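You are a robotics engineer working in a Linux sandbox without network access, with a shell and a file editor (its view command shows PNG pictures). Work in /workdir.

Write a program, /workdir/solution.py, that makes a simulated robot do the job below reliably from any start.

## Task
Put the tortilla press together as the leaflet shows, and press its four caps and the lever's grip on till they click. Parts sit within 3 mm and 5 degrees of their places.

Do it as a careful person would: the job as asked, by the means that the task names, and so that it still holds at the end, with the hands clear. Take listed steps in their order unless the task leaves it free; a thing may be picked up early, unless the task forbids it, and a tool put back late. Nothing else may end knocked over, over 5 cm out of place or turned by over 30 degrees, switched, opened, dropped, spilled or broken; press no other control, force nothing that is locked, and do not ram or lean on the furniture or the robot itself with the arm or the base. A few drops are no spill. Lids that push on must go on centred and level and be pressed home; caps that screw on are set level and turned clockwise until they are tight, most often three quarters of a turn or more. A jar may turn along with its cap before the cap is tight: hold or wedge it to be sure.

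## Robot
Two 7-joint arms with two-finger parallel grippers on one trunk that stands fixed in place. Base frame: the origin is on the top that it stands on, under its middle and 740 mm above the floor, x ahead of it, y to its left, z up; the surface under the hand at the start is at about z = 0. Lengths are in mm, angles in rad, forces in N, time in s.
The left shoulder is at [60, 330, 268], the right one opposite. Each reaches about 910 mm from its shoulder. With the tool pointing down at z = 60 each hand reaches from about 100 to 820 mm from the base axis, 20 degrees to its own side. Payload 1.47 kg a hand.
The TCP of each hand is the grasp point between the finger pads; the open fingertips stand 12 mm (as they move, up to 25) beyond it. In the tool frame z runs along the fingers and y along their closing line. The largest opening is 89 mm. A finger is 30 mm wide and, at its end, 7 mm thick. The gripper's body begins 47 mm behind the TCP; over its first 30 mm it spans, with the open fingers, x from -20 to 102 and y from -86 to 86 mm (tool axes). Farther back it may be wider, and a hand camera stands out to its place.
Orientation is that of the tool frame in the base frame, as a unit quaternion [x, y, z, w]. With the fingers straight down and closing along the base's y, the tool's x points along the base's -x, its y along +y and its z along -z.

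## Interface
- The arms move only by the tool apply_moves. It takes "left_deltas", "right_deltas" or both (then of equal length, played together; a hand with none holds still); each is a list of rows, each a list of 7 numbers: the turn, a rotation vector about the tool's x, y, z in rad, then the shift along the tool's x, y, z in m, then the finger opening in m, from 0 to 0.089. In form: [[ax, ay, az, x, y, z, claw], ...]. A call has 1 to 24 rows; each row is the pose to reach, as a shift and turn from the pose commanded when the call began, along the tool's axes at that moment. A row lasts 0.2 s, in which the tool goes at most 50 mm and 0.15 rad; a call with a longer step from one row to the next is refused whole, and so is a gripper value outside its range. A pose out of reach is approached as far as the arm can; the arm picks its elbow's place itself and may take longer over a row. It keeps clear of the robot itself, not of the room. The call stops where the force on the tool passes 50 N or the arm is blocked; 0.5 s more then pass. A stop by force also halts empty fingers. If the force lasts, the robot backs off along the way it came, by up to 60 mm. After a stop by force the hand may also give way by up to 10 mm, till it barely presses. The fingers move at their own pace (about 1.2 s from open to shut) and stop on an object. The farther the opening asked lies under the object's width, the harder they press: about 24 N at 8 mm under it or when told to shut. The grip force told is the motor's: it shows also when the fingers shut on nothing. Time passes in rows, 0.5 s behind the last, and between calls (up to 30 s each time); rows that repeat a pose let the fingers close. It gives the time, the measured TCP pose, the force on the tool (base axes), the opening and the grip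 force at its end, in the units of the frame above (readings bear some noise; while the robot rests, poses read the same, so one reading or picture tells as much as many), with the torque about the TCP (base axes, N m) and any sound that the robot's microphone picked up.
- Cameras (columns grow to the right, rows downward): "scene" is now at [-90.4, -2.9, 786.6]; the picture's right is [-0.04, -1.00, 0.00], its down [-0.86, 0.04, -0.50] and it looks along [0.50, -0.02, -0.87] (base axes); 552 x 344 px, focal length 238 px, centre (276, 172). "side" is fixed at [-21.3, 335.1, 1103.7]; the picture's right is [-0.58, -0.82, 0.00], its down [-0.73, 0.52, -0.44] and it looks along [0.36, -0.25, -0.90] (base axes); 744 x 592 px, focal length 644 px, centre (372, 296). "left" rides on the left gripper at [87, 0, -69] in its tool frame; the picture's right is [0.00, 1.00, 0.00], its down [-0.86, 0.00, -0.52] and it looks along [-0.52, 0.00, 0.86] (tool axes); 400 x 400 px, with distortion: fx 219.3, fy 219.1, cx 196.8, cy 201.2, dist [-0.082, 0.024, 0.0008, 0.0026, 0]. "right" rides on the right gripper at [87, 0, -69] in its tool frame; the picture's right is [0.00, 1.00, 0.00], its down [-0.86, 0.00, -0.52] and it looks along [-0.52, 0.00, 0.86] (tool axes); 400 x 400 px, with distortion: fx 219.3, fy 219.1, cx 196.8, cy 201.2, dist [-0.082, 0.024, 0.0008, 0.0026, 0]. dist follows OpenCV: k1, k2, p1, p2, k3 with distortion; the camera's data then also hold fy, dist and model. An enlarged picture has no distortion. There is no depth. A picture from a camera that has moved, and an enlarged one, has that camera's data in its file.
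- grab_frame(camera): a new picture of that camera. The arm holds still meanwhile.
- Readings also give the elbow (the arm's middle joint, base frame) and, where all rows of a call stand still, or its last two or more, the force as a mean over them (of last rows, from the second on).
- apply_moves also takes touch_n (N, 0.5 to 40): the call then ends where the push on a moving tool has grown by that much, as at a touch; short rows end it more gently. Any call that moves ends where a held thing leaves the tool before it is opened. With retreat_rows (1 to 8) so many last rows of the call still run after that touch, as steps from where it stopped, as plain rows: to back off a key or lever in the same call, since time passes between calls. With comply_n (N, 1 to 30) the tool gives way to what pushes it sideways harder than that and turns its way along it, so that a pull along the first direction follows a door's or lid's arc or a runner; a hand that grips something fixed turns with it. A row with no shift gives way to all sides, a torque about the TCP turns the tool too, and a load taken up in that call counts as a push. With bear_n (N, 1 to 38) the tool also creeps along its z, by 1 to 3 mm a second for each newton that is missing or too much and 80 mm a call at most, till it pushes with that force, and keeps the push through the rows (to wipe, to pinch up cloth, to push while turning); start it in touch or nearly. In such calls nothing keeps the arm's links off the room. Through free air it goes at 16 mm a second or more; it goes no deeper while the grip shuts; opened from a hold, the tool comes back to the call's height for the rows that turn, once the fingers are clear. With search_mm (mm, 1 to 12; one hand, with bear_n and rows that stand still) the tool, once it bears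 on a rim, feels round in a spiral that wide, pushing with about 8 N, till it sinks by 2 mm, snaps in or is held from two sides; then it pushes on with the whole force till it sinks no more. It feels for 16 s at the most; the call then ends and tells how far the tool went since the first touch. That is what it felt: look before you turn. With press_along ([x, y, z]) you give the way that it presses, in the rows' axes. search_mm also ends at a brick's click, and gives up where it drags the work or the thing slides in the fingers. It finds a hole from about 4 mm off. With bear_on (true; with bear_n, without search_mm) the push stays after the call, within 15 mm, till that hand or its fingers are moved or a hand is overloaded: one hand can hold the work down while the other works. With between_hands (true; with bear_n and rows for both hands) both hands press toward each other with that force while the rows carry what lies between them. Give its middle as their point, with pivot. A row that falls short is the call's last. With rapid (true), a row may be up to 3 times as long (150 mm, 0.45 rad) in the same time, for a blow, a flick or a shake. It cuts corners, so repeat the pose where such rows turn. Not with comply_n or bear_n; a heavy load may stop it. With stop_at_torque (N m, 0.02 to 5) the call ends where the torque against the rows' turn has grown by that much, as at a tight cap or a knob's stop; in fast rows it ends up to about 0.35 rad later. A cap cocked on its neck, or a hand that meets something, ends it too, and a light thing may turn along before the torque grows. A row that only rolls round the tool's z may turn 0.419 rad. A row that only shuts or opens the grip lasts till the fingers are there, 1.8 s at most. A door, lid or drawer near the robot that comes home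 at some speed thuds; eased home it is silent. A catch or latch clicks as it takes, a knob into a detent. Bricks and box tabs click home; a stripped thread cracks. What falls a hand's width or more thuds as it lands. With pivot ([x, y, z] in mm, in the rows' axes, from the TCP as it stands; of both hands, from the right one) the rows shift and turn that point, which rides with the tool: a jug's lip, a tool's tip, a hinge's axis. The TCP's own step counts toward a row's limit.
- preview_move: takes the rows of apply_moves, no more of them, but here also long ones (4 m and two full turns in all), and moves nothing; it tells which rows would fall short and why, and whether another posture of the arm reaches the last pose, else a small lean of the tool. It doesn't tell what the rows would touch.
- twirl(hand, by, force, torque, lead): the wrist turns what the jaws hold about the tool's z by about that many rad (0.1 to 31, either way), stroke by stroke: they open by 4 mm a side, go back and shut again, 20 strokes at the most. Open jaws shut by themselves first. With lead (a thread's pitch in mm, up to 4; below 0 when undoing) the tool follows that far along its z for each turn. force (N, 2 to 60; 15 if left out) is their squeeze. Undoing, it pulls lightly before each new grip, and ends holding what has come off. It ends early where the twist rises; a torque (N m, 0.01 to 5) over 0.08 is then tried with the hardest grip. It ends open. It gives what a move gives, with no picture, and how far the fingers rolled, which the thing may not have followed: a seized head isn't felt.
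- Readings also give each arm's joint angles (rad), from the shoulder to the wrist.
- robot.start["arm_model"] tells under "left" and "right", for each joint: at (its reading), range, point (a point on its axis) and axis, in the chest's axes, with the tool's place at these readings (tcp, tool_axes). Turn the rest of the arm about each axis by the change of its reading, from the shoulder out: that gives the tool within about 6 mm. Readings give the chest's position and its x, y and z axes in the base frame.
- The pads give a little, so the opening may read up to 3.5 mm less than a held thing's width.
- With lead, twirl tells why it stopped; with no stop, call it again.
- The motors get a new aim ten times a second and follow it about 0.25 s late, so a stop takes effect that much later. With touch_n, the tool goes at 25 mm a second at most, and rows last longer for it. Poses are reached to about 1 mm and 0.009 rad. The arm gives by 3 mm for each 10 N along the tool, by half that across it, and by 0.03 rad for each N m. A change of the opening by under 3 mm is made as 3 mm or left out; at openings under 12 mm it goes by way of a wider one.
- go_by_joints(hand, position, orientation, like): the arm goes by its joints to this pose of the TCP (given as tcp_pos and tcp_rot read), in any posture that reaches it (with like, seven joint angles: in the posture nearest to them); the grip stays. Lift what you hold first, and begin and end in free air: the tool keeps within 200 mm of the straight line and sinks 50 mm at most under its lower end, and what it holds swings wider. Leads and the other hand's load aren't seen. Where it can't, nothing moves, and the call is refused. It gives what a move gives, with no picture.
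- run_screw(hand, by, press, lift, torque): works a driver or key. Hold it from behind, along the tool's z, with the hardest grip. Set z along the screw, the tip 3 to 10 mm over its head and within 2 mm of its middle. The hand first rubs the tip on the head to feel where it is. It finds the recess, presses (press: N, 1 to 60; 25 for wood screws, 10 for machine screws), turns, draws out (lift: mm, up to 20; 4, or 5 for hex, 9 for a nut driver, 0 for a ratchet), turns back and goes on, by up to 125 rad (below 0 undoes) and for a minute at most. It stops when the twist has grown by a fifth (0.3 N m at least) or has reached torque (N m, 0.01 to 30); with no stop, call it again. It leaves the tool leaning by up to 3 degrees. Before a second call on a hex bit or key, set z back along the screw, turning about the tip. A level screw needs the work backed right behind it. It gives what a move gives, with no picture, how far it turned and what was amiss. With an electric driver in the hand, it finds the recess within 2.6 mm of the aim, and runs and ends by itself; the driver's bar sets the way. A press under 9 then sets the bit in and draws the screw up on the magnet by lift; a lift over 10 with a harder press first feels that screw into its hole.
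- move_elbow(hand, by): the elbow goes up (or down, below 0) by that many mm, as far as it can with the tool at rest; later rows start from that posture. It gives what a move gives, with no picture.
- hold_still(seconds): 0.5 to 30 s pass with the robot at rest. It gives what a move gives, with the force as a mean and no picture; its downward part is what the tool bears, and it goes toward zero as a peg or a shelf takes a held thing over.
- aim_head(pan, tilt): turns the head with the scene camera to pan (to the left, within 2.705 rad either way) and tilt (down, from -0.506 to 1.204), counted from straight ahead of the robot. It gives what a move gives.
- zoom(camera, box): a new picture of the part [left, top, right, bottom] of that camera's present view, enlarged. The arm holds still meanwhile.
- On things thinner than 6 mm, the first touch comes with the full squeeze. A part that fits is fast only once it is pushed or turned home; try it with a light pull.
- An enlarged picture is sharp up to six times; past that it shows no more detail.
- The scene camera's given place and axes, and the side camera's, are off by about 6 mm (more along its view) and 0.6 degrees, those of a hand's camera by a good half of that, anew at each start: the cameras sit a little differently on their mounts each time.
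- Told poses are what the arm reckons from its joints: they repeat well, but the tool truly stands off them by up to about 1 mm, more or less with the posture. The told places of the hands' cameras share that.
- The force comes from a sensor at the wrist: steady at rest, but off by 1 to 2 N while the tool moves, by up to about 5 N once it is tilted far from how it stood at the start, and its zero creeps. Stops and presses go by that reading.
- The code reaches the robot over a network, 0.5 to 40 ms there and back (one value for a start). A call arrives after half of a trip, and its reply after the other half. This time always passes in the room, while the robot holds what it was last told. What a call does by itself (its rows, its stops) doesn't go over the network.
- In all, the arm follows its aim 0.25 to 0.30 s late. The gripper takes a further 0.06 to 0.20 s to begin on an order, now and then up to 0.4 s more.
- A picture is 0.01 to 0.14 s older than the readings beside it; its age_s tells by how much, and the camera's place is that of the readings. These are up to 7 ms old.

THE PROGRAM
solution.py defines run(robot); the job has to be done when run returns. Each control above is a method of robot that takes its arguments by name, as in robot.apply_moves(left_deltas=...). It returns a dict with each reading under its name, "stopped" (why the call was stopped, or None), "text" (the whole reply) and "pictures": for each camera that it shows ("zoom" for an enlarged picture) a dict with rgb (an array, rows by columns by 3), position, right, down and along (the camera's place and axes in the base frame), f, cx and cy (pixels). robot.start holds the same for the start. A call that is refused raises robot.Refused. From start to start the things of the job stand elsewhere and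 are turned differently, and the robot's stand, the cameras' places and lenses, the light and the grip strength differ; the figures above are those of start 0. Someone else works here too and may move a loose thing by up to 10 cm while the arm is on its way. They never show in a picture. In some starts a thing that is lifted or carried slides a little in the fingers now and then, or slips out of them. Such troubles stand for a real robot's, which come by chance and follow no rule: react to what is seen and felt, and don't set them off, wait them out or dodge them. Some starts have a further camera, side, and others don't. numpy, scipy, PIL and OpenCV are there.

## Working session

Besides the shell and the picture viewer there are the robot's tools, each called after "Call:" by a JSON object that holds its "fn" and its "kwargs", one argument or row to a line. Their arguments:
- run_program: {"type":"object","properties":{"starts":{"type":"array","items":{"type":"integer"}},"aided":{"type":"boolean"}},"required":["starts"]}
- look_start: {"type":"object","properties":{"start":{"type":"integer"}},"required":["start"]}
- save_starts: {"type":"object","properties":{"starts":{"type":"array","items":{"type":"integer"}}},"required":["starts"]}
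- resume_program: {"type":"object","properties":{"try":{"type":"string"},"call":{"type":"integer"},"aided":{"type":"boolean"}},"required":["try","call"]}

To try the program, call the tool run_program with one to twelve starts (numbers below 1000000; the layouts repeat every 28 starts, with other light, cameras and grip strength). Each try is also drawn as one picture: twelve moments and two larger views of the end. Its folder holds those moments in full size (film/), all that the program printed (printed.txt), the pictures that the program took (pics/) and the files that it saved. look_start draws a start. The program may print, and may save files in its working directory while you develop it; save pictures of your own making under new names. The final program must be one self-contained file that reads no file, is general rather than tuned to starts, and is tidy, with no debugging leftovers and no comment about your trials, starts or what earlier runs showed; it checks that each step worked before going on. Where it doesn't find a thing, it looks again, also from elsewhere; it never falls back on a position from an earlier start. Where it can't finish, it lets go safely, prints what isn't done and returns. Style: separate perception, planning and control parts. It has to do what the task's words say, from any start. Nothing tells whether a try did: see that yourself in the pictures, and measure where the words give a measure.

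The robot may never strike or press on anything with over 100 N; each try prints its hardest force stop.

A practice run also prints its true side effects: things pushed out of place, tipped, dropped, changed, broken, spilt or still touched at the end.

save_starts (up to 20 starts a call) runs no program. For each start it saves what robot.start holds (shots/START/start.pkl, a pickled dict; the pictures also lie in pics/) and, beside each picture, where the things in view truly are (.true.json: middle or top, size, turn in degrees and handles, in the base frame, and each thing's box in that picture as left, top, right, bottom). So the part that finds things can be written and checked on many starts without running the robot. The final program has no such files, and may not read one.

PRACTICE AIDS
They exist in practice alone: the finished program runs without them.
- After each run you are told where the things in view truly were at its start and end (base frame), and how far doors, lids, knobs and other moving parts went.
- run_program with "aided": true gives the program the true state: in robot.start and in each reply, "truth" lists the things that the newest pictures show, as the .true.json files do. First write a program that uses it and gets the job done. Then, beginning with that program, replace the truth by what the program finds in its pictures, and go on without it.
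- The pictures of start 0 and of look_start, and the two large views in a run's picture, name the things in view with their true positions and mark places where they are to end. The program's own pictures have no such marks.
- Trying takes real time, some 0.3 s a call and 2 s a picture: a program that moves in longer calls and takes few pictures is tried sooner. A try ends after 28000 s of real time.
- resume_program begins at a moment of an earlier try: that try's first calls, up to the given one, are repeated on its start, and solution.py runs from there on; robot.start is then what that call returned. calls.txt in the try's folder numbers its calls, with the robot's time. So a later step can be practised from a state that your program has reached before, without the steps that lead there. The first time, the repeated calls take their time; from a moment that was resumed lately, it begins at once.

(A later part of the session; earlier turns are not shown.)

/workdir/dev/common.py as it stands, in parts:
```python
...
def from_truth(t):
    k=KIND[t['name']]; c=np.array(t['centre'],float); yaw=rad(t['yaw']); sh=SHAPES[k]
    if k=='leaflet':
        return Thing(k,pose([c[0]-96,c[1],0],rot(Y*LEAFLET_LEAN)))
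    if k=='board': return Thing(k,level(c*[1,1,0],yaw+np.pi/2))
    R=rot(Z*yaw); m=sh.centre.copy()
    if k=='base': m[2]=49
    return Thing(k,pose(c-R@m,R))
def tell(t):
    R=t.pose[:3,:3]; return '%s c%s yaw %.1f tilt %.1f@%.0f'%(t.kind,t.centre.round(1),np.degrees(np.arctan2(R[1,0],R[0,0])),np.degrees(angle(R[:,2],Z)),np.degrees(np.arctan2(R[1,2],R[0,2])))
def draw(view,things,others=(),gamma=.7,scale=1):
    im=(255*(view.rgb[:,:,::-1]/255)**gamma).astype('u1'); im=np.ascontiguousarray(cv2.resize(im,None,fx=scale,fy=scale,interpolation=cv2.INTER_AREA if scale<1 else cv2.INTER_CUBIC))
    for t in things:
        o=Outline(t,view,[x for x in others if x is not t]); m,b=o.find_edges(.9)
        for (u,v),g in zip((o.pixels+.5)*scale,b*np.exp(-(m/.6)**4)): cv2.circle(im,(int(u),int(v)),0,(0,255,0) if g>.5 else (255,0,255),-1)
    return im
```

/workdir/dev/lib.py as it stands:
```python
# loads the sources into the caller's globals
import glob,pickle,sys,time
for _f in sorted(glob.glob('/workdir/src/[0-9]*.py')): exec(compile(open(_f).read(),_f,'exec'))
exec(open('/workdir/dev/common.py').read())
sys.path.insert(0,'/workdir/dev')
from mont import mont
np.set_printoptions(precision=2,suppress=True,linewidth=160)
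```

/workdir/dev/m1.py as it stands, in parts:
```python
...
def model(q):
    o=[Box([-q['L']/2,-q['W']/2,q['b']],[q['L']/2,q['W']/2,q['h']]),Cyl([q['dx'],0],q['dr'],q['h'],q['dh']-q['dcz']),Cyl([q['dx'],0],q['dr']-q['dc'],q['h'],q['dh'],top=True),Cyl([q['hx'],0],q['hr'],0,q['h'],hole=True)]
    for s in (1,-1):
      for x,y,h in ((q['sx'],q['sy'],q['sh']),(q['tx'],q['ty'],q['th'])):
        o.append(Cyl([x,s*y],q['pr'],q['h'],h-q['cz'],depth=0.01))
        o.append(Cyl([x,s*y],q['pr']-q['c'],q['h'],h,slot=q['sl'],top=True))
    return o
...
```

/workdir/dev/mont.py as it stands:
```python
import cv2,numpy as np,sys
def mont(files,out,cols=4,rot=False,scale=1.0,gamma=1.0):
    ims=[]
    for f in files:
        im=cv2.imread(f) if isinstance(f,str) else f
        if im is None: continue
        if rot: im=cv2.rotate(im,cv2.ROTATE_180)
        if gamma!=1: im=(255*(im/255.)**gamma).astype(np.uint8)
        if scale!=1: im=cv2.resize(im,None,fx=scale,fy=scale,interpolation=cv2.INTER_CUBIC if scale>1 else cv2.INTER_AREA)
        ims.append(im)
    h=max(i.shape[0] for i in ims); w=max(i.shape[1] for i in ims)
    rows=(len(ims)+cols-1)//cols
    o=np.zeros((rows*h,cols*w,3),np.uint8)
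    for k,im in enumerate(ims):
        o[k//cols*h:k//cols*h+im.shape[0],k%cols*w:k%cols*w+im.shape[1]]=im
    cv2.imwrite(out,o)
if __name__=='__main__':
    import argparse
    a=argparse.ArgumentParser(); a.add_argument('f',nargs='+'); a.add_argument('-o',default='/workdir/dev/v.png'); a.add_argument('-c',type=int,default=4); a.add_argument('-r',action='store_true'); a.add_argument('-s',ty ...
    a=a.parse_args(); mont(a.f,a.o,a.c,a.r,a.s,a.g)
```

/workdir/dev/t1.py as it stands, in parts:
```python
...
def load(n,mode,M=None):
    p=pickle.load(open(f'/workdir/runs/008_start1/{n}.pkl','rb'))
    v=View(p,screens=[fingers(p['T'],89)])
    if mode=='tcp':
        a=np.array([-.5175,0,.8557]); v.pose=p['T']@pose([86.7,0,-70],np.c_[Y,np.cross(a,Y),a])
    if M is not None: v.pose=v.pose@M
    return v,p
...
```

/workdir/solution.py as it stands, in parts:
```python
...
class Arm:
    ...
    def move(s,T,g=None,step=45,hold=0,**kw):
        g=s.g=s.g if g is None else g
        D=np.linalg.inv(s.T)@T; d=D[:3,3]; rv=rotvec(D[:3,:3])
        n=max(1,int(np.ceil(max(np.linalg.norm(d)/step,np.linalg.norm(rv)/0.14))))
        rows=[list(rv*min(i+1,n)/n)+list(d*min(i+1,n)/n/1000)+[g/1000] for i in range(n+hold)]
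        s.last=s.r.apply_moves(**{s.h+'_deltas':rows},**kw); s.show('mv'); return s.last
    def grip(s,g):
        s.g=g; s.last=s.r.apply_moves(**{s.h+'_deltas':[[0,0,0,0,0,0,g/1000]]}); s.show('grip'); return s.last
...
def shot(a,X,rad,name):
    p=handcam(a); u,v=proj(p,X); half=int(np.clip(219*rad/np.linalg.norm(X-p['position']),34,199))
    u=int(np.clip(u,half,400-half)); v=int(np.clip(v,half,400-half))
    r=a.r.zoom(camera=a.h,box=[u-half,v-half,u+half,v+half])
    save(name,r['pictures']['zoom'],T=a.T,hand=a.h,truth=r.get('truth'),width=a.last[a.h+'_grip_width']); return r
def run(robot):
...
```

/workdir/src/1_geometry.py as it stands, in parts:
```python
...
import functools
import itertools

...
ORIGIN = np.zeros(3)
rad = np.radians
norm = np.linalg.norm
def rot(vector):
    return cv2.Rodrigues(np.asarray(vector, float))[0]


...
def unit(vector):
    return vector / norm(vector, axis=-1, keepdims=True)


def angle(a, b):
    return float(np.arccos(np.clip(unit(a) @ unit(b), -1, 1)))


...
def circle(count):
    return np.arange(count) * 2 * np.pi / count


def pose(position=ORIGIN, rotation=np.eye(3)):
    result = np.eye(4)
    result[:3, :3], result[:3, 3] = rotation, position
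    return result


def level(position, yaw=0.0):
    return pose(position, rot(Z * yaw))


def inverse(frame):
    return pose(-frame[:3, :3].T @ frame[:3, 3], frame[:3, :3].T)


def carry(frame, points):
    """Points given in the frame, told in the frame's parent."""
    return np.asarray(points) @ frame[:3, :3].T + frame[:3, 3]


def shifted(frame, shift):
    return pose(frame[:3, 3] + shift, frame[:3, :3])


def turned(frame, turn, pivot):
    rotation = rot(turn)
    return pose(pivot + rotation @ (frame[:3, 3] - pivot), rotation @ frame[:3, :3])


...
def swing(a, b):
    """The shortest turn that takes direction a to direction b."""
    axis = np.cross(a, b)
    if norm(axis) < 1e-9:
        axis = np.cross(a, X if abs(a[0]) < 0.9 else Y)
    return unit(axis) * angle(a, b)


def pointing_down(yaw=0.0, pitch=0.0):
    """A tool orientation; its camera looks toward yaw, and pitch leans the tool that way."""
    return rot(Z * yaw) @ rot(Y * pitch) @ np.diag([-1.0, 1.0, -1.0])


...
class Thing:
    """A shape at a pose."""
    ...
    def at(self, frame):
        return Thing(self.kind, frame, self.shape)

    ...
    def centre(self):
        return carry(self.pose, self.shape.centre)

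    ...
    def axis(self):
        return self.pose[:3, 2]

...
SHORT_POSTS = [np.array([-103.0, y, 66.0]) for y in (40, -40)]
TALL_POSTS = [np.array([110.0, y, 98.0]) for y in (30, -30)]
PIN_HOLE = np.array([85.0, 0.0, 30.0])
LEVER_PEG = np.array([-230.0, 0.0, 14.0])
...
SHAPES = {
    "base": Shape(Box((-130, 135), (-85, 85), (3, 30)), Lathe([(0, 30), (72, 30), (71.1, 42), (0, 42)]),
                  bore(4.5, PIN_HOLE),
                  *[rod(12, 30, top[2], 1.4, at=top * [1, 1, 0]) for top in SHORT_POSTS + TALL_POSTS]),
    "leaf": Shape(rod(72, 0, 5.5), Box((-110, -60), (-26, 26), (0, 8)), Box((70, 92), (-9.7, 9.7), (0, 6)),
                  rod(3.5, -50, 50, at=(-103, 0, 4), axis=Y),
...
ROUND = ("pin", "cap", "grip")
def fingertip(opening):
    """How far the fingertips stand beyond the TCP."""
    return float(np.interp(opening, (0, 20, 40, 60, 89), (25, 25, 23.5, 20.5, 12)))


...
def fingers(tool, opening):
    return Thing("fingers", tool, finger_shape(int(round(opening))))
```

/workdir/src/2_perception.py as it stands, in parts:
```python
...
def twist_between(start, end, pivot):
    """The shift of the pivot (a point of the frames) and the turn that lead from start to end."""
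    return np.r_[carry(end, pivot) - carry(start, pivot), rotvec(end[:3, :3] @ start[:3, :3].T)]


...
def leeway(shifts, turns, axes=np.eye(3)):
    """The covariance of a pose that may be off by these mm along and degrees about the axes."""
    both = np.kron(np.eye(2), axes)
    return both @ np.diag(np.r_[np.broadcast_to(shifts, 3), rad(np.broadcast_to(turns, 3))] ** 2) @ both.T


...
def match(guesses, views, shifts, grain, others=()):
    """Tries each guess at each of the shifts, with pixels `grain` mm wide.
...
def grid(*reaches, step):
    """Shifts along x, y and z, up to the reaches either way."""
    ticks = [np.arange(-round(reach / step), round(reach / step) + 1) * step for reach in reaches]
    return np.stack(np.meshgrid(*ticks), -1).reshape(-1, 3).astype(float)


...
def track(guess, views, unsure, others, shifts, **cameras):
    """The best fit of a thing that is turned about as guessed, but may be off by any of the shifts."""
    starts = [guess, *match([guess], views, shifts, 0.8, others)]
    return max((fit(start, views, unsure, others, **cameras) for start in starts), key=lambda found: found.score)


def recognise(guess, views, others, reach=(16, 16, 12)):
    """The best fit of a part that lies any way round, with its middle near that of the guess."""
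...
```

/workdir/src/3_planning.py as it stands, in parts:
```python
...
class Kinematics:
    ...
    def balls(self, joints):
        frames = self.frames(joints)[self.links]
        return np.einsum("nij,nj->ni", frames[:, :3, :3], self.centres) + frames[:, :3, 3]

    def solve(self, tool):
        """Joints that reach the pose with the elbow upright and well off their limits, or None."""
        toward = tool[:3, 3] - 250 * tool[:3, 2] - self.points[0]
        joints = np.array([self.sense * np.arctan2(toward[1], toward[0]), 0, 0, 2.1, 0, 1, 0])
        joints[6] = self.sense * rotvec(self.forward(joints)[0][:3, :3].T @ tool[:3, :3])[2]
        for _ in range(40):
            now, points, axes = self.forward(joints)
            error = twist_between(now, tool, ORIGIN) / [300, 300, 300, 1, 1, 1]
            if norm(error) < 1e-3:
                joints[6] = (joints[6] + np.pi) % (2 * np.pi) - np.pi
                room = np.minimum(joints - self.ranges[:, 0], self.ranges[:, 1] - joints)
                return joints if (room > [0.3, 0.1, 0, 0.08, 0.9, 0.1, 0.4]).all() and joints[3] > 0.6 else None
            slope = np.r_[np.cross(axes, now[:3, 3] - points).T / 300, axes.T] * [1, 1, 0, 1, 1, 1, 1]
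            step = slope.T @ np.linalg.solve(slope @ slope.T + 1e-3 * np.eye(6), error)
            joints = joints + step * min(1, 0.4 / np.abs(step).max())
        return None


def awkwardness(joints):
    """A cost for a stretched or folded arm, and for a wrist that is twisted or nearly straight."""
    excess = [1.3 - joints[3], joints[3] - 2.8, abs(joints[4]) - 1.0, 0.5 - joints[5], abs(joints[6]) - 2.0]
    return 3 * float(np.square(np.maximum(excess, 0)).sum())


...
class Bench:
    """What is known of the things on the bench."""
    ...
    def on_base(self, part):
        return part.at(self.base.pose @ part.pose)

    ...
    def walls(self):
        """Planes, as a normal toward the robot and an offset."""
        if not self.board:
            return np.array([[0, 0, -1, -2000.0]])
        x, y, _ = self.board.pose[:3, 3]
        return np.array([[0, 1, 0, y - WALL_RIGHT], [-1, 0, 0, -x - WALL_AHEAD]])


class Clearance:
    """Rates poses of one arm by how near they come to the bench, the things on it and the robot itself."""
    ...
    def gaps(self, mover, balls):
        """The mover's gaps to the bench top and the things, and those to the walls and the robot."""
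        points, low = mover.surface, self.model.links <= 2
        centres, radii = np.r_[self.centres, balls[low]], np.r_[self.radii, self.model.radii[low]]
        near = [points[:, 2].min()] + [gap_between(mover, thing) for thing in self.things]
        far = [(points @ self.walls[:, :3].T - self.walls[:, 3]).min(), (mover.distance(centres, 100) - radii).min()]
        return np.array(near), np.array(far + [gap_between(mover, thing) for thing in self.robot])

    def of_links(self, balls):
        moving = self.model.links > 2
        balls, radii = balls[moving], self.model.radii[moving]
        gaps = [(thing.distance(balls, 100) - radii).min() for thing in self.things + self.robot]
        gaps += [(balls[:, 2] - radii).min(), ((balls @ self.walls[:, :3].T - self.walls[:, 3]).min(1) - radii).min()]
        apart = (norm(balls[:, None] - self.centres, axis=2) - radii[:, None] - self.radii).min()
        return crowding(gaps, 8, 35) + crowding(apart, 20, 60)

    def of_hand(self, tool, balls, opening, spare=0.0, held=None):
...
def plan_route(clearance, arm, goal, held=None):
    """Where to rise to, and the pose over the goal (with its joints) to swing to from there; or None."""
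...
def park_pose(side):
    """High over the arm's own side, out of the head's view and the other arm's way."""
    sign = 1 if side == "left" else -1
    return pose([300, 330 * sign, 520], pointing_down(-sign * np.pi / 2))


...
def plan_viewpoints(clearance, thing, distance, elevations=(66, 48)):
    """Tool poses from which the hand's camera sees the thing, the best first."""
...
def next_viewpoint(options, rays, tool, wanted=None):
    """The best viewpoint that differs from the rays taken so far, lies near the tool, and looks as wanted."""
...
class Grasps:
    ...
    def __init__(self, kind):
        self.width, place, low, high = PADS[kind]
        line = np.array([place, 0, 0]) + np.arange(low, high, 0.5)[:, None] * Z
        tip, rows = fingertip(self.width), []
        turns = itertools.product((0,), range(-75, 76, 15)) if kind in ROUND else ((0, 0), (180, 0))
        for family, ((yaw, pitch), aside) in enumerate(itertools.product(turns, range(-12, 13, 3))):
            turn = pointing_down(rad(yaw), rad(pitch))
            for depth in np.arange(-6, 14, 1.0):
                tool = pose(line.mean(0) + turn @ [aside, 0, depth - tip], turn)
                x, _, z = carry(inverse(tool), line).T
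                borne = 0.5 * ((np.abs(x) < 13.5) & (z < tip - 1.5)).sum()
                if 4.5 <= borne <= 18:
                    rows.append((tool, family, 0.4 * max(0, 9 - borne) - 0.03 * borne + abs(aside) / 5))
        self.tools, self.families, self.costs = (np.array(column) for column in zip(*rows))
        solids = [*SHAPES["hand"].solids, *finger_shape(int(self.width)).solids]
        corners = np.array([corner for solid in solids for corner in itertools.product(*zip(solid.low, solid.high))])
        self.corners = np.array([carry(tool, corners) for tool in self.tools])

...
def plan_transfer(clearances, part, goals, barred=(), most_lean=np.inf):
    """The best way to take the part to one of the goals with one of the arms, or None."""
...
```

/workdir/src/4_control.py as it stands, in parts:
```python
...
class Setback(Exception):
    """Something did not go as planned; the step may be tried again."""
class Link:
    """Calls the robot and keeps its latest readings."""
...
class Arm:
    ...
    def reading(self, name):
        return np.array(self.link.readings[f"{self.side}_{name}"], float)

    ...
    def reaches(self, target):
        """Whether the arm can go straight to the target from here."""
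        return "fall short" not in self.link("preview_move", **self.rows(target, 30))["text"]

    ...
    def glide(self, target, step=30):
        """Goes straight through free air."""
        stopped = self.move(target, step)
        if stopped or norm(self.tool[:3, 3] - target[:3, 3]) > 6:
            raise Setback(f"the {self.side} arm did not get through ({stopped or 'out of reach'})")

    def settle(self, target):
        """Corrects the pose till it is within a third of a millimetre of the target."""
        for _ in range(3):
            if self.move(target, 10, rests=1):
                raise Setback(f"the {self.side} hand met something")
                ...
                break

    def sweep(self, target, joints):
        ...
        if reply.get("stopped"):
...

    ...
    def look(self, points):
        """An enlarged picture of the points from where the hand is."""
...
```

```bash
cd /workdir && cat > src/5_job.py <<'E'
# ======================================================================================
# The job
# ======================================================================================

# anchor: the step whose part carries the seat (else the base does); seat: the part's place on the anchor;
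# entry: the height over the seat at which the part begins to go in; drop: the height at which it is let go;
# floor: the height on the anchor that the fingers stay over; push: the most force to press it home with.
Step = collections.namedtuple("Step", "name kind anchor seat entry drop floor push")
CAP_DEPTH = 11.0
STEPS = [
    Step("thickness pin", "pin", None, PIN_HOLE - 13 * Z, 13, 7.5, 42, 20),
    Step("leaf", "leaf", None, 44 * Z, 22, 0, 50, 0),
    *[Step(f"cap {number} on the short posts", "cap", None, top - CAP_DEPTH * Z, CAP_DEPTH, 0, 56, 38)
      for number, top in enumerate(SHORT_POSTS, 1)],
    Step("wear block", "block", "leaf", 17 * Z, 12, 0, 18, 0),
    Step("lever", "lever", None, np.array([110.0, 0, 72]), 23, 0, 72, 0),
    *[Step(f"cap {number} on the tall posts", "cap", None, top - CAP_DEPTH * Z, CAP_DEPTH, 0, 88, 38)
      for number, top in enumerate(TALL_POSTS, 1)],
    Step("grip", "grip", "lever", LEVER_PEG, 18, 0, 20, 38),
]
ATTEMPTS = 5
ON_BENCH = leeway((5, 5, 0.3), (0.15, 0.15, 2))


def note(*words):
    pass


class Job:
    """Puts the press together, one step after the other."""

    def __init__(self, robot):
        self.link, self.bench, self.barred = Link(robot), Bench(), []
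        self.arms = {side: Arm(self.link, side) for side in SIDES}

    # ---- getting about ----

    def other(self, arm):
        return self.arms[SIDES[arm.side == SIDES[0]]]

    def clearance(self, arm, without=None):
        """The arm's clearance, with the other arm parked."""
        other = self.other(arm)
        tool = park_pose(other.side)
        parked = types.SimpleNamespace(model=other.model, tool=tool, joints=other.model.solve(tool), opening=WIDE_OPEN)
        return Clearance(self.bench, arm, parked, without)

    def park(self, arm):
        if norm(arm.tool[:3, 3] - park_pose(arm.side)[:3, 3]) > 20:
            self.follow(arm, Clearance(self.bench, arm, self.other(arm)), park_pose(arm.side))

    def travel(self, arm, goal, held=None):
        self.park(self.other(arm))
        self.follow(arm, self.clearance(arm), goal, held)

    def follow(self, arm, clearance, goal, held=None):
        route = plan_route(clearance, arm, goal, held)
        if route is None:
            raise Setback(f"there is no free way for the {arm.side} arm")
        start, end, joints = route
        if start[2, 3] > arm.tool[2, 3] + 1:
            arm.glide(start)
        arm.sweep(end, joints)
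        if end[2, 3] > goal[2, 3] + 1:
            self.make_sure_of(arm, goal)
            arm.glide(goal)

    def make_sure_of(self, arm, target):
        if not arm.reaches(target):
            raise Setback(f"the {arm.side} arm cannot reach the place")

    # ---- looking ----

    def views_of(self, arm, thing, count, margin, taken=(), wanted=None, elevations=(66, 48)):
        """Pictures of the thing from several sides."""
        distance = 140 + 1.1 * thing.shape.radius
        options = plan_viewpoints(self.clearance(arm, thing), thing, distance, elevations)
        views, rays = [], [unit(thing.centre - view.eye) for view in taken]
        while len(views) < count:
            if not options:
                raise Setback(f"the {arm.side} camera cannot get at the {thing.kind}")
            option = next_viewpoint(options, rays, arm.tool, wanted)
            options = [other for other in options if other is not option]
            try:
                self.travel(arm, option.tool)
            except Setback as setback:
                note("viewpoint", setback)
                continue
            views.append(arm.look(about(thing.surface, margin)))
            rays.append(option.ray)
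        return views

    def calibrate(self, arm):
        """Finds how the arm's camera sits on its mount, and the base's pose, from pictures of the base."""
        base = self.bench.base
        views = self.views_of(arm, base, 4, 10, elevations=(72,))
        views += self.views_of(arm, base, 2, 10, views, elevations=(46,))
        start = match([base.at(turned(base.pose, Z * turn, base.centre)) for turn in rad(np.arange(-6, 7, 2))],
                      views, grid(18, 18, 0, step=3), 3.0)[0]
        found = fit(start, views, leeway((10, 10, 0.6), (0.5, 0.5, 5)), self.bench.loose,
                    (10, 8, 6, 4, 3, 2, *FINE), all_views=MOUNT_LEEWAY)
        offset = found.offsets.mean(0)
        note("calibrate", found, offset)
        if found.share < 0.35:
            raise Setback("the base is not where it seemed to be")
        arm.mount, arm.calibrated = arm.mount @ pose(offset[:3], rot(offset[3:])), True
        self.bench.base = found.thing

    def examine(self, arm, guess):
        """The pose of a loose part, from close by."""
        others = self.bench.things(guess)
        views = self.views_of(arm, guess, 2, 22)
        found = recognise(guess, views, others)
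        note("examine", found)
        if guess.kind in ("cap", "grip") and abs(found.thing.axis[2]) < 0.6:
            for end in (1, -1):
                wanted = unit(end * found.thing.axis * [1, 1, 0] - Z)
                views += self.views_of(arm, guess, 1, 22, wanted=wanted)
            found = recognise(found.thing, views, others, (4, 4, 4))
            note("examine ends", found)
        self.bench.loose.remove(guess)
        if found.share < 0.4:
            raise Setback(f"the {guess.kind} is not where it seemed to be")
        self.bench.loose.append(found.thing)
        return found.thing

    def anchor(self, step):
        return self.bench.on_base(self.bench.fitted[step.anchor]) if step.anchor else self.bench.base

    def seat(self, step):
        return self.anchor(step).pose @ pose(step.seat)

    def hold_of(self, arm, held, view):
        """Where the held part really sits in the hand."""
        tool = arm.tool
        unsure = leeway((3, 0.3, 2), (0.7, 5, 0.7), tool[:3, :3])
        found = track(held.at(tool @ held.pose), [view], unsure, self.bench.things(),
                      grid(6, 0, 6, step=0.8) @ tool[:3, :3].T, each_view=FIXED)
        result = held.at(inverse(tool) @ found.thing.pose)
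        note("hold", found, twist_between(held.pose, result.pose, held.shape.centre))
        return result

    # ---- handling ----

    def pick(self, arm, transfer, part):
        """Takes the part and lifts it; gives it with its pose in the hand."""
        arm.grip(transfer.opening)
        grasp = inverse(transfer.part.pose) @ transfer.pick
        back = -transfer.pick[:3, 2]
        self.travel(arm, shifted(transfer.pick, 55 * back))
        found = track(transfer.part, [arm.look(about(part.surface, 12))], leeway((1, 1, 0.2), 0.3),
                      self.bench.things(part), grid(8, 8, 0, step=0.8))
        note("before pick", found, found.thing.centre - part.centre)
        if found.share < 0.3 or norm(found.thing.centre - part.centre) > 2.5:
            raise Setback(f"the {part.kind} has moved")
        target = found.thing.pose @ grasp
        self.make_sure_of(arm, target)
        arm.glide(shifted(target, 34 * back))
        arm.settle(shifted(target, 32 * back))
        if arm.move(target, 6, touch_n=6):
            arm.move(shifted(arm.tool, 30 * back))
            raise Setback(f"the fingers met something on their way to the {part.kind}")
        arm.settle(target)
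        width = PADS[part.kind][0]
        arm.grip(width - 10)
        held = part.at(inverse(arm.tool) @ found.thing.pose)
        held = held.at(shifted(held.pose, -Y * held.centre[1]))
        self.bench.loose.remove(part)
        self.feel(arm, held)
        arm.glide(shifted(arm.tool, 35 * Z), 12)
        self.feel(arm, held)
        return held

    def feel(self, arm, held):
        if not -4.5 < arm.opening - PADS[held.kind][0] < 2:
            raise Setback(f"the {held.kind} is not between the fingers")

    def let_go(self, arm, held):
        arm.grip(PADS[held.kind][0] + 6)
        arm.glide(shifted(arm.tool, 40 * unit(Z - arm.tool[:3, 2])), 12)

    def lined_up(self, arm, held, seat):
        """The tool pose, nearest to the present one, that puts the held part on the seat."""
        now = arm.tool @ held.pose
        if held.kind in ROUND:
            options = [pose(seat[:3, 3], rot(swing(now[:3, 2], seat[:3, 2])) @ now[:3, :3])]
        else:
            options = [seat, seat @ level(ORIGIN, np.pi)]
        return min(options, key=lambda frame: angle(frame[:3, 0], now[:3, 0])) @ inverse(held.pose)

    def insert(self, arm, step, held, place):
        self.travel(arm, shifted(place, (step.entry - step.drop + 14) * Z), held)
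        self.feel(arm, held)
        anchor, seat = self.anchor(step), self.seat(step)
        part = held.at(arm.tool @ held.pose)
        view = arm.look(about(np.r_[part.surface, part.at(seat).surface], 35))
        held = self.hold_of(arm, held, view)
        others = self.bench.press() + [held.at(arm.tool @ held.pose)]
        found = track(anchor, [view], leeway((2, 2, 0.1), (0.05, 0.05, 0.3)), others, grid(5, 5, 0, step=0.8),
                      each_view=FIXED)
        note("anchor", found, found.thing.centre - anchor.centre)
        if found.share < 0.25:
            raise Setback("the press is not where it was")
        seat = found.thing.pose @ pose(step.seat)
        target, up = self.lined_up(arm, held, seat), seat[:3, 2]
        self.make_sure_of(arm, shifted(target, step.drop * up))
        arm.settle(shifted(target, (step.entry + 3) * up))
        stopped = arm.move(shifted(target, (step.drop or -2) * up), 2, touch_n=6)
        height = (arm.tool[:3, 3] - target[:3, 3]) @ up
        note("inserted", stopped, height, arm.reading("force"))
        self.let_go(arm, held)
        self.bench.fitted[step.name] = held.at(inverse(self.bench.base.pose) @ seat)

    def press(self, arm, step):
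        seat = self.seat(step)
        up, top = seat[:3, 2], carry(seat, Z * SHAPES[step.kind].high[2])
        target = pose(top + fingertip(0) * up, rot(swing(arm.tool[:3, 2], -up)) @ arm.tool[:3, :3])
        arm.grip(0)
        arm.settle(shifted(target, (step.entry + 2) * up))
        stopped = arm.move(shifted(target, -3 * up), 2, touch_n=3)
        note("touch", stopped, (arm.tool[:3, 3] - target[:3, 3]) @ up, arm.reading("force"))
        for force in (10, 20, 30, 38):
            if force <= step.push:
                arm.move(arm.tool, rests=7, bear_n=force)
                note("press", force, (arm.tool[:3, 3] - target[:3, 3]) @ up, arm.reading("force"), self.link.clicks)
        arm.glide(shifted(target, 35 * up), 8)

    def confirm(self, arm, step):
        arm.grip(WIDE_OPEN)
        expected = self.bench.on_base(self.bench.fitted.pop(step.name))
        others = self.bench.things()
        self.bench.loose.append(expected)
        views = self.views_of(arm, expected, 2, 40)
        self.bench.loose.remove(expected)
        found = track(expected, views, leeway(4, 3), others, grid(4, 4, 8, step=0.8))
        base = fit(self.bench.base, views, ON_BENCH, others[1:] + [found.thing])
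        note("confirm", found, twist_between(expected.pose, found.thing.pose, ORIGIN), base,
             found.thing.at(inverse(base.thing.pose) @ found.thing.pose))
        self.bench.fitted[step.name] = found.thing.at(inverse(self.bench.base.pose) @ found.thing.pose)

    def goal_of(self, step, part):
        seat = shifted(self.seat(step), step.drop * Z)
        turns = circle(12 if part.kind in ROUND else 2 if part.kind == "block" else 1)
        return Goal([seat @ level(ORIGIN, turn) for turn in turns], self.anchor(step).pose[2, 3] + step.floor)

    def plan(self, part, goals, sides, **limits):
        return plan_transfer({side: self.clearance(self.arms[side], part) for side in sides}, part, goals,
                             self.barred, **limits)

    def attempt(self, step):
        guesses = [thing for thing in self.bench.loose if thing.kind == step.kind]
        guess = min(guesses, key=lambda thing: norm(thing.centre - self.seat(step)[:3, 3]))
        transfer = self.plan(guess, [self.goal_of(step, guess)], SIDES)
        arm = self.arms[transfer.side]
        if not arm.calibrated:
            self.calibrate(arm)
        arm.grip(WIDE_OPEN)
        part = self.examine(arm, guess)
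        transfer = self.plan(part, [self.goal_of(step, part)], [arm.side])
        note("plan", transfer)
        held = self.pick(arm, transfer, part)
        self.insert(arm, step, held, transfer.place)
        if step.push:
            self.press(arm, step)
        self.confirm(arm, step)

    def do(self):
        for arm in self.arms.values():
            self.park(arm)
        self.survey()
        for step in STEPS:
            note("STEP", step.name)
            self.attempt(step)
        for arm in self.arms.values():
            self.park(arm)


def about(points, margin):
    """The points, and others that lie the margin away from them."""
    return (points[::3, None] + margin * np.r_[np.eye(3), -np.eye(3)][[0, 1, 3, 4]]).reshape(-1, 3)


def run(robot):
    Job(robot).do()
E
sed -i 's/^import itertools$/import itertools\nimport types/' src/1_geometry.py
cat > dev/hooks.py <<'E'
# ---------------- development hooks ----------------
import pickle, time, traceback
np.set_printoptions(precision=1, suppress=True, linewidth=200)
DEV = dict(n=0, job=None)
def _fmt(w):
    if isinstance(w, Fit): return '[%s sh %.2f sc %.0f]' % (tell(w.thing), w.share, w.score)
    if isinstance(w, Thing): return tell(w)
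    if isinstance(w, Transfer): return 'cost %.1f %s pick %s lean %.0f place %s lean %.0f open %.0f' % (w.cost, w.side, w.pick[:3,3], np.degrees(angle(w.pick[:3,2],-Z)), w.place[:3,3], np.degrees(angle(w.place[:3,2],-Z)), w.opening)
    if isinstance(w, np.ndarray) and w.shape == (6,): return '%s%s' % (w[:3], np.degrees(w[3:]))
    if isinstance(w, float): return '%.2f' % w
    return str(w)[:110]
LOG = open('log.txt', 'w', buffering=1)
def note(*words):
    j = DEV['job']; line = 't%.0f c%d v%d ' % (j.link.readings['t'], DEV.get('calls', 0), DEV['n']) + ' '.join(_fmt(w) for w in words)
    LOG.write(line + '\n')
    if VERBOSE: print(line)
    for w in words:
        if isinstance(w, Fit) and SAVE:
            DEV['k'] = DEV.get('k', 0) + 1
            im = np.hstack([draw(v, [w.thing], scale=400 / v.rgb.shape[0]) for v in w.views[:4]])
            cv2.imwrite('fit%03d_v%d_%s.jpg' % (DEV['k'], DEV['n'], words[0].replace(' ', '_')), im)
_call = Link.__call__
def _logged(self, control, **a):
    r = _call(self, control, **a); DEV['calls'] = DEV.get('calls', 0) + 1
    extra = {k: v for k, v in r.items() if 'sound' in k or 'heard' in k}
    if r.get('stopped') and 'as much as was asked' not in r['stopped'] or extra: note('  !', control, r.get('stopped'), extra)
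    if control == 'preview_move' and 'every row' not in r['text']: LOG.write(r['text'][:400] + '\n')
    if 'truth' in r and r['truth']: DEV['truth'] = r['truth']
    CALLS.write('%d %s %s\n' % (DEV['calls'], control, ' | '.join(r['text'].split('\n'))[:1500]))
    if control == 'zoom': DEV['pic'] = r['pictures']['zoom']
    return r
CALLS = open('replies.txt', 'w', buffering=1)
Link.__call__ = _logged
_look = Arm.look
def _saving(self, points):
    v = _look(self, points); DEV['n'] += 1
    if SAVE: pickle.dump(dict(pic=DEV['pic'], pose=v.pose, tool=self.tool, opening=self.opening, side=self.side, truth=DEV.get('truth')), open('v%03d.pkl' % DEV['n'], 'wb'))
    return v
Arm.look = _saving
def _aided_survey(self):
    b = self.bench; rs = np.random.RandomState(0)
    seen = {}
    for t in self.link.robot.start['truth']: seen[(t['name'], tuple(t['centre']))] = t
    things = [from_truth(t) for t in seen.values()]
    b.loose = []
    for t in things:
        if t.kind == 'board': b.board = t
        elif t.kind == 'leaflet': b.fixed.append(t)
        elif t.kind == 'base': b.base = t.at(shifted(t.pose, [4, -5, 0]))
        else: b.loose.append(t.at(shifted(t.pose, rs.uniform(-5, 5, 3) * [1, 1, 0])))
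def run(robot):
    job = DEV['job'] = Job(robot)
    if AIDED_SURVEY: Job.survey = _aided_survey
    try: main(job)
    except Exception: print(traceback.format_exc()[-900:]); LOG.write(traceback.format_exc())
def main(job): job.do()
E
cat > dev/build.py <<'E'
import glob,sys
src='\n\n\n'.join(open(f).read().strip('\n') for f in sorted(glob.glob('/workdir/src/[0-9]*.py')))+'\n'
a=sys.argv[1:]
if a and a[0]=='final':
    import re,ast
    tree=ast.parse(src); drop=set()
    for n in ast.walk(tree):
        if isinstance(n,ast.Expr) and isinstance(n.value,ast.Call) and getattr(n.value.func,'id','')=='note': drop|=set(range(n.lineno,n.end_lineno+1))
        if isinstance(n,ast.FunctionDef) and n.name=='note': drop|=set(range(n.lineno,n.end_lineno+3))
    src=''.join(l for i,l in enumerate(src.splitlines(True),1) if i not in drop)
else:
    src+='\nAIDED_SURVEY=%s; VERBOSE=%s; SAVE=%s\n'%('aided' in a,'verbose' in a,'nosave' not in a)+open('/workdir/dev/common.py').read()+open('/workdir/dev/hooks.py').read()
    for f in a:
        if f.endswith('.py'): src+='\n'+open(f).read()
compile(src,'solution.py','exec')
open('/workdir/solution.py','w').write(src); print(len(src.splitlines()),'lines')
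E
cat > dev/sim.py <<'E'
# kinematic dry run of the planner on saved starts (no pictures)
exec(open('/workdir/dev/lib.py').read())
import json
def setup(n):
    d=pickle.load(open(f'/workdir/shots/{n}/start.pkl','rb'))
    class R: start=d; Refused=KeyError
    job=Job(R); rows=[l for l in open('/workdir/dev/tab.txt').read().split('--- ')[1:] if l.split()[0]==str(n)][0].split('\n')[1:]
    import re
    b=job.bench; job.tilts=[]
    for l in rows:
        if not l.strip(): continue
        name=l[:18].strip(); v=[float(x) for x in re.findall(r'-?\d+\.?\d*',l[18:])]
        t=from_truth(dict(name=name,centre=v[:3],yaw=v[6])); t.tilt=v[7]
        if t.kind=='board': b.board=t
        elif t.kind=='leaflet': b.fixed.append(t)
        elif t.kind=='base': b.base=t
        else: b.loose.append(t)
    return job
if __name__=='__main__':
  for n in map(int,sys.argv[1:]):
    job=setup(n); b=job.bench; out=[]; t0=time.time()
    for arm in job.arms.values():
        r=plan_route(Clearance(b,arm,job.other(arm)),arm,park_pose(arm.side)); out.append('park:%s'%(r is not None))
    for step in STEPS:
        gs=[t for t in b.loose if t.kind==step.kind]
        if not gs: out.append(step.kind+':missing'); continue
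        g=min(gs,key=lambda t:norm(t.centre-job.seat(step)[:3,3]))
        tr=job.plan(g,[job.goal_of(step,g)],SIDES)
        out.append('%s:%s'%(step.kind,'NONE%s'%g.centre[:2].round() if tr is None else '%s%.1f/%.0f'%(tr.side[0],tr.cost,np.degrees(angle(tr.pick[:3,2],-Z)))))
        b.loose.remove(g); b.fitted[step.name]=g.at(inverse(b.base.pose)@job.seat(step))
    print(n,' '.join(out),'%.0fs'%(time.time()-t0))
E
python3 dev/sim.py 0 1 2 3
```

```text
0 park:True park:True pin:NONE[ 188. -326.] leaf:r1.2/0 cap:r0.6/0 cap:l0.4/0 block:r1.9/0 lever:l0.1/0 cap:l0.8/0 cap:l4.2/15 grip:r0.5/0 3s
1 park:True park:True pin:NONE[161.  25.] leaf:l0.4/0 cap:r3.9/0 cap:r3.6/0 block:l2.3/0 lever:l0.2/0 cap:l0.4/0 cap:l0.9/0 grip:r-0.2/0 3s
2 park:True park:False pin:NONE[ 82. -83.] leaf:r0.4/0 cap:l1.3/0 cap:r8.2/30 block:r1.8/0 lever:l0.5/0 cap:l2.7/0 cap:r3.4/0 grip:l-0.4/0 6s
3 park:True park:True pin:NONE[ 156. -212.] leaf:l0.4/0 cap:r0.7/0 cap:r1.4/0 block:r1.8/0 lever:l0.2/0 cap:l0.7/0 cap:l4.2/15 grip:l-0.5/0 2s
```

```bash
cd /workdir && sed -i 's/for depth in np.arange(-6, 14, 1.0):/for depth in np.arange(-6, 14, 0.5):/; s/np.arange(low, high, 0.5)\[:, None\] \* Z/spread(low, high, 0.5)[:, None] * Z/' src/3_planning.py && (python3 dev/sim.py $(seq 0 13) > /tmp/a.txt & python3 dev/sim.py $(seq 14 27) > /tmp/b.txt; wait; cat /tmp/a.txt /tmp/b.txt | sed 's/park:True/T/g; s/park:False/F/g; s/\/0 / /g')
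```

```text
0 T T pin:NONE[ 188. -326.] leaf:r0.8 cap:r0.4 cap:l0.2 block:r1.6 lever:l-0.1 cap:l0.5 cap:l4.2/15 grip:r0.5 5s
1 T T pin:l2.6 leaf:l-0.1 cap:r3.6 cap:r3.4 block:l2.0 lever:l-0.0 cap:l0.2 cap:l0.7 grip:r-0.2 3s
2 T F pin:NONE[ 82. -83.] leaf:r-0.1 cap:l1.1 cap:r7.6/30 block:r1.5 lever:l0.3 cap:l2.5 cap:r3.2 grip:l-0.4 7s
3 T T pin:NONE[ 156. -212.] leaf:l-0.1 cap:r0.5 cap:r1.1 block:r1.5 lever:l-0.0 cap:l0.4 cap:l4.2/15 grip:l-0.5 3s
4 T T pin:NONE[ 157. -296.] leaf:r0.1 cap:r0.2 cap:r0.4 block:r1.5 lever:r-0.2 cap:l7.5/30 cap:r6.7/30 grip:l-0.1 13s
5 T T pin:l6.5 leaf:r0.1 cap:r0.2 cap:r1.6 block:r2.2 lever:r-0.2 cap:l0.5 cap:r1.4 grip:r0.3 3s
6 T T pin:NONE[ 180. -314.] leaf:r0.0 cap:r0.6 cap:l0.4 block:r1.6 lever:l0.5 cap:l1.2 cap:l5.3/15 grip:l0.3 7s
7 T T pin:r2.6 leaf:r-0.0 cap:r0.2 cap:l2.9 block:r1.5 lever:l0.2 cap:l0.2 cap:l3.8 grip:l0.3 5s
8 T T pin:r1.9 leaf:r0.1 cap:r0.2 cap:r0.6 block:r1.5 lever:l0.1 cap:l2.4 cap:l1.8 grip:r0.0 3s
9 T T pin:l3.1 leaf:r-0.0 cap:l0.4 cap:l0.2 block:r1.5 lever:l0.4 cap:r1.3 cap:r2.3 grip:l-0.1 3s
10 T T pin:l2.9 leaf:l-0.1 cap:r1.3 cap:l1.2 block:l1.5 lever:l-0.0 cap:l0.2 cap:r1.2 grip:l0.1 2s
11 T T pin:l2.8 leaf:r-0.0 cap:l1.2 cap:l4.9/15 block:NONE[ 276. -357.] lever:l0.9 cap:l4.5/15 cap:r0.3 grip:r-0.1 7s
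12 T T pin:l3.6 leaf:l-0.1 cap:r0.2 cap:r6.6/30 block:l1.5 lever:l-0.0 cap:l1.6 cap:l2.9 grip:l-0.5 5s
13 T F pin:l2.8 leaf:r0.1 cap:r0.2 cap:r0.2 block:l1.5 lever:l0.1 cap:l2.0 cap:r3.5 grip:r-0.2 3s
14 T T pin:l1.8 leaf:NONE[383. 318.] cap:r0.2 cap:r3.6/15 block:r1.5 lever:l-0.2 cap:l1.9 cap:l4.2/15 grip:l-0.5 5s
15 T T pin:l1.8 leaf:r0.1 cap:l0.8 cap:r0.4 block:r1.5 lever:l0.1 cap:l0.7 cap:r7.4/30 grip:l0.1 6s
16 T T pin:NONE[ 145. -226.] leaf:r-0.0 cap:r0.4 cap:r0.4 block:r1.5 lever:l0.3 cap:l0.2 cap:r2.4 grip:r0.4 4s
17 T T pin:NONE[ 96. -39.] leaf:r0.9 cap:r6.4/30 cap:l1.0 block:r1.5 lever:l0.0 cap:l5.1/15 cap:l4.3/15 grip:l-0.5 10s
18 T T pin:NONE[ 175. -302.] leaf:r0.0 cap:r0.2 cap:r0.5 block:r1.5 lever:l0.5 cap:l0.4 cap:l6.1/15 grip:l0.5 7s
19 T T pin:NONE[ 214. -352.] leaf:r-0.0 cap:r1.6 cap:l0.4 block:r1.5 lever:l0.2 cap:l0.4 cap:r0.5 grip:r0.8 3s
20 T T pin:r1.9 leaf:l-0.1 cap:r1.9 cap:r0.2 block:r1.7 lever:l-0.0 cap:r0.8 cap:l4.6/15 grip:l-0.2 3s
21 T T pin:NONE[ 144. -253.] leaf:r-0.0 cap:r0.2 cap:l0.5 block:r1.5 lever:l0.2 cap:l0.2 cap:l2.0 grip:r0.6 5s
22 T T pin:NONE[ 113. -140.] leaf:r0.7 cap:l3.1 cap:r4.3/15 block:l1.5 lever:l0.3 cap:r4.4/15 cap:r1.0 grip:l-0.2 6s
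23 T T pin:NONE[ 135. -155.] leaf:r0.1 cap:r0.5 cap:l0.3 block:l1.6 lever:l0.1 cap:r0.5 cap:l5.8/15 grip:r-0.0 5s
24 T T pin:l2.7 leaf:r0.7 cap:l0.2 cap:l3.4 block:r1.5 lever:l0.3 cap:l0.3 cap:l6.9/30 grip:r0.6 6s
25 T T pin:r3.3 leaf:r-0.0 cap:l0.4 cap:l3.8 block:r2.0 lever:l0.3 cap:l6.7/30 cap:l4.7/15 grip:r0.7 8s
26 T T pin:l2.0 leaf:r0.7 cap:r0.2 cap:l1.0 block:r1.5 lever:l-0.1 cap:l0.4 cap:l4.2/15 grip:r-0.2 3s
27 T F pin:r2.0 leaf:r-0.0 cap:l0.2 cap:r0.9 block:r1.5 lever:l0.2 cap:l2.3 cap:l6.8/30 grip:r-0.0 4s
```

```bash
cd /workdir && sed -i 's/PIN_HOLE - 13 \* Z, 13, 7.5, 42, 20/PIN_HOLE - 13 * Z, 13, 9.5, 42, 20/' src/5_job.py && cat > dev/t4.py <<'E'
exec(open('/workdir/dev/sim.py').read().split("if __name__")[0])
def why(c,tool,op):
    q=c.model.solve(tool)
    if q is None: return 'ik'
    b=c.model.balls(q); mv=c.model.links>2; B,r=b[mv],c.model.radii[mv]
    g=[(t.distance(B,100)-r).min() for t in c.things+c.robot]; k=int(np.argmin(g))
    ap=(norm(B[:,None]-c.centres,axis=2)-r[:,None]-c.radii).min()
    w=((B @ c.walls[:, :3].T - c.walls[:, 3]).min(1) - r).min()
    n,f=c.gaps(Thing('hand',tool),b); n2,f2=c.gaps(fingers(tool,op),b)
    return 'q%s link %s %.0f wall %.0f apart %.0f hand %.0f %s fing %.0f %s'%(q.round(1),(c.things+c.robot)[k].kind,g[k],w,ap,n.min(),f[:3].round(),n2.min(),f2[:3].round())
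if __name__=='__main__':
  for n,kind in ((0,'pin'),(3,'pin'),(22,'pin'),(11,'block'),(14,'leaf')):
    job=setup(n); p=[t for t in job.bench.loose if t.kind==kind][0]; print(n,tell(p))
    for side in SIDES:
        c=job.clearance(job.arms[side],p)
        for yaw in ((0,90,180,270) if kind=='pin' else np.degrees(np.arctan2(p.pose[1,0],p.pose[0,0]))+np.array([0,180])):
            print('  ',side,round(yaw),why(c,pose(p.centre+Z*29,pointing_down(rad(yaw))),32 if kind=='pin' else 40))
  for n in (2,13,27):
    job=setup(n); a=job.arms['right']; c=Clearance(job.bench,a,job.other(a)); b=a.model.balls(a.joints); print(n,(b[:,1]-a.model.radii).min()-c.walls[0,3],c.of_links(b),c.of_hand(a.tool,b,89))
E
python3 dev/t4.py
```

```text
0 pin c[ 188. -326.   14.] yaw -86.0 tilt 0.0@0
   left 0 q[ 1.4  0.9  0.   1.2  0.   1.  -1.8] link mast 42 wall 258 apart -32 hand 50 [250. -42. 208.] fing 7 [235.  55. 208.]
   left 90 q[ 1.4  0.9  0.   1.2  0.   1.  -0.2] link mast 42 wall 258 apart -32 hand 55 [190.  18. 213.] fing 8 [287.   2. 243.]
   left 180 q[1.4 0.9 0.  1.2 0.  1.  1.4] link mast 42 wall 258 apart -32 hand 50 [250.  13. 208.] fing 7 [235.  55. 208.]
   left 270 ik
   right 0 ik
   right 90 ik
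   right 180 ik
   right 270 ik
3 pin c[ 156. -212.   14.] yaw -73.0 tilt 0.0@0
   left 0 q[ 1.4  0.5  0.   1.9  0.   0.7 -1.7] link mast 47 wall 264 apart 8 hand 64 [256.  30.  91.] fing 19 [241.  44.  98.]
   left 90 q[ 1.4  0.5  0.   1.9  0.   0.7 -0.2] link mast 47 wall 264 apart 8 hand 59 [196.  25.  99.] fing 12 [293.  49. 126.]
   left 180 q[1.4 0.5 0.  1.9 0.  0.7 1.4] link mast 47 wall 264 apart 8 hand 64 [256.  30.  91.] fing 19 [241.  44.  98.]
   left 270 ik
   right 0 ik
   right 90 ik
   right 180 ik
   right 270 ik
22 pin c[ 113. -140.   14.] yaw -89.0 tilt 0.0@0
   left 0 q[ 1.5  0.3  0.   2.2  0.   0.6 -1.7] link mast -22 wall 344 apart 24 hand 64 [336.  43.  41.] fing 9 [321.  70.  40.]
   left 90 q[ 1.5  0.3  0.   2.2  0.   0.6 -0.1] link mast -22 wall 344 apart 24 hand 48 [276.  30.  41.] fing 9 [373. 112.  46.]
   left 180 q[1.5 0.3 0.  2.2 0.  0.6 1.5] link mast -22 wall 344 apart 24 hand 58 [336.  43.  41.] fing 9 [321.  70.  40.]
   left 270 ik
   right 0 ik
   right 90 ik
   right 180 ik
   right 270 ik
11 block c[ 276. -357.   23.] yaw 1.0 tilt 0.0@0
   left 1 q[ 1.3  1.2  0.   0.6 -0.   1.3 -1.9] link mast 55 wall 296 apart 38 hand 49 [287.  45. 278.] fing 16 [269. 142. 282.]
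   left 181 q[ 1.3  1.2  0.   0.6 -0.   1.3  1.3] link mast 55 wall 296 apart 38 hand 49 [250. 100. 278.] fing 16 [269. 142. 282.]
   right 1 ik
   right 181 ik
14 leaf c[383. 318.  31.] yaw 0.0 tilt 0.0@0
   left 0 ik
   left 180 q[ 0.  -0.1  0.   2.8 -0.   0.5  0. ] link board 170 wall 270 apart 470 hand 81 [202. 208. 329.] fing 24 [299. 250. 344.]
   right 0 ik
   right 180 ik
2 -5.862446530237435 inf 0.0
13 -10.348416355321547 inf 0.0
27 6.172358323173739 inf 0.0
```

```bash
cd /workdir && python3 - <<'E'
s=open('/workdir/src/3_planning.py').read()
s=s.replace("turns = itertools.product((0,), range(-75, 76, 15)) if kind in ROUND else ((0, 0), (180, 0))",
"turns = itertools.product((0,) if kind in ROUND else (0, 180), range(-most, most + 1, 15))")
s=s.replace("tip, rows = fingertip(self.width), []","tip, rows, most = fingertip(self.width), [], 75 if kind in ROUND else 30")
s=s.replace("[0.3, 0.1, 0, 0.08, 0.9, 0.1, 0.4]).all() and joints[3] > 0.6","[0.3, 0.1, 0, 0.08, 0.9, 0.1, 0.2]).all() and joints[3] > 0.55")
s=s.replace("abs(joints[6]) - 2.0]","1.5 * (abs(joints[6]) - 2.1)]")
open('/workdir/src/3_planning.py','w').write(s)
s=open('/workdir/dev/sim.py').read()
s=s.replace("""r=plan_route(Clearance(b,arm,job.other(arm)),arm,park_pose(arm.side)); out.append('park:%s'%(r is not None))""",
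"""r=plan_route(Clearance(Bench(),arm,job.other(arm)),arm,park_pose(arm.side))
        w=[(arm.model.balls(q)[:,1]-arm.model.radii).min()-b.walls()[0,3] for q in np.linspace(arm.joints,r[2],20)]
        if arm.side=='right': out.append('%.0f>%.0f'%(w[0],min(w)))""")
open('/workdir/dev/sim.py','w').write(s)
E
(python3 dev/sim.py $(seq 0 13) > /tmp/a.txt & python3 dev/sim.py $(seq 14 27) > /tmp/b.txt; wait; cat /tmp/a.txt /tmp/b.txt | sed 's/\/0 / /g; s/cap://g; s/lever:[^ ]*//; s/grip:[^ ]*//')
```

```text
0 46>46 pin:l11.4/45 leaf:r1.1 r0.4 l0.2 block:r1.6  l0.5 l4.2/15  7s
1 81>53 pin:l1.8 leaf:l-0.1 r3.6 r3.3 block:l2.2  l0.2 l0.7  3s
2 -6>-6 pin:NONE[ 82. -83.] leaf:r-0.1 l1.1 r7.6/30 block:r1.5  l2.5 r3.2  9s
3 77>45 pin:l12.3/45 leaf:l-0.1 r0.5 r1.1 block:r1.5  l0.4 l4.2/15  6s
4 116>116 pin:l11.7/45 leaf:r-0.0 r0.2 r0.4 block:r1.5  l7.4/30 r6.7/30  14s
5 124>124 pin:l6.2 leaf:r-0.0 r0.2 r1.6 block:r2.5  l0.5 r1.5  4s
6 130>130 pin:l11.4/45 leaf:r-0.0 r0.6 l0.4 block:r1.6  l1.2 l5.3/15  9s
7 77>73 pin:r1.7 leaf:r-0.1 r0.2 l2.9 block:r1.5  l0.2 l3.8  4s
8 31>31 pin:r1.0 leaf:r0.0 r0.2 r0.6 block:r1.5  l2.4 l1.8  3s
9 57>57 pin:l2.3 leaf:r-0.1 l0.4 l0.2 block:r1.5  r1.2 r2.3  2s
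10 93>55 pin:l2.0 leaf:l-0.1 r1.3 l1.2 block:l1.5  l0.2 r1.2  2s
11 154>148 pin:l2.1 leaf:r-0.1 l1.2 r4.9/15 block:l5.0  l4.4/15 r0.3  8s
12 140>63 pin:l14.7/45 leaf:l-0.1 r0.2 r6.6/30 block:l1.5  l1.6 l2.9  9s
13 -10>-14 pin:l1.9 leaf:r0.0 r0.2 r0.2 block:l1.5  l2.0 r3.5  3s
14 86>52 pin:l1.0 leaf:l2.3 r0.2 r3.6/15 block:r1.5  l1.9 l4.2/15  5s
15 14>14 pin:l1.0 leaf:r0.0 l0.8 r0.4 block:r1.5  l0.7 r7.4/30  6s
16 195>159 pin:l11.8/45 leaf:r-0.1 r0.4 r0.4 block:r1.5  l0.2 r2.4  6s
17 131>57 pin:l15.4/45 leaf:r0.9 r6.4/30 l1.0 block:r1.5  l5.1/15 l4.3/15  12s
18 290>217 pin:l11.4/45 leaf:r-0.0 r0.2 r0.5 block:r1.5  l0.4 l6.1/15  9s
19 56>55 pin:l11.9/45 leaf:r-0.1 r1.6 l0.4 block:r1.5  l0.4 r0.5  6s
20 28>20 pin:r1.0 leaf:l-0.1 r1.9 r0.2 block:r1.6  r0.8 l4.6/15  3s
21 8>8 pin:l12.0/45 leaf:r-0.1 r0.2 l0.5 block:r1.5  l0.2 l2.0  6s
22 137>64 pin:l12.5/45 leaf:r0.6 l3.1 r4.3/15 block:l1.5  r4.5/15 r1.0  9s
23 84>74 pin:l12.4/45 leaf:r0.0 r0.5 l0.3 block:l1.6  r0.5 l5.8/15  9s
24 227>167 pin:l1.8 leaf:r1.0 l0.2 l3.4 block:r1.5  l0.3 l6.8/30  6s
25 232>167 pin:r3.0 leaf:r-0.1 l0.4 l3.8 block:r2.1  l6.7/30 l4.7/15  9s
26 39>39 pin:l1.1 leaf:r1.0 r0.2 l1.0 block:r1.5  l0.4 l4.2/15  3s
27 6>6 pin:r1.1 leaf:r-0.1 l0.2 r0.9 block:r1.5  l2.3 l6.8/30  4s
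```

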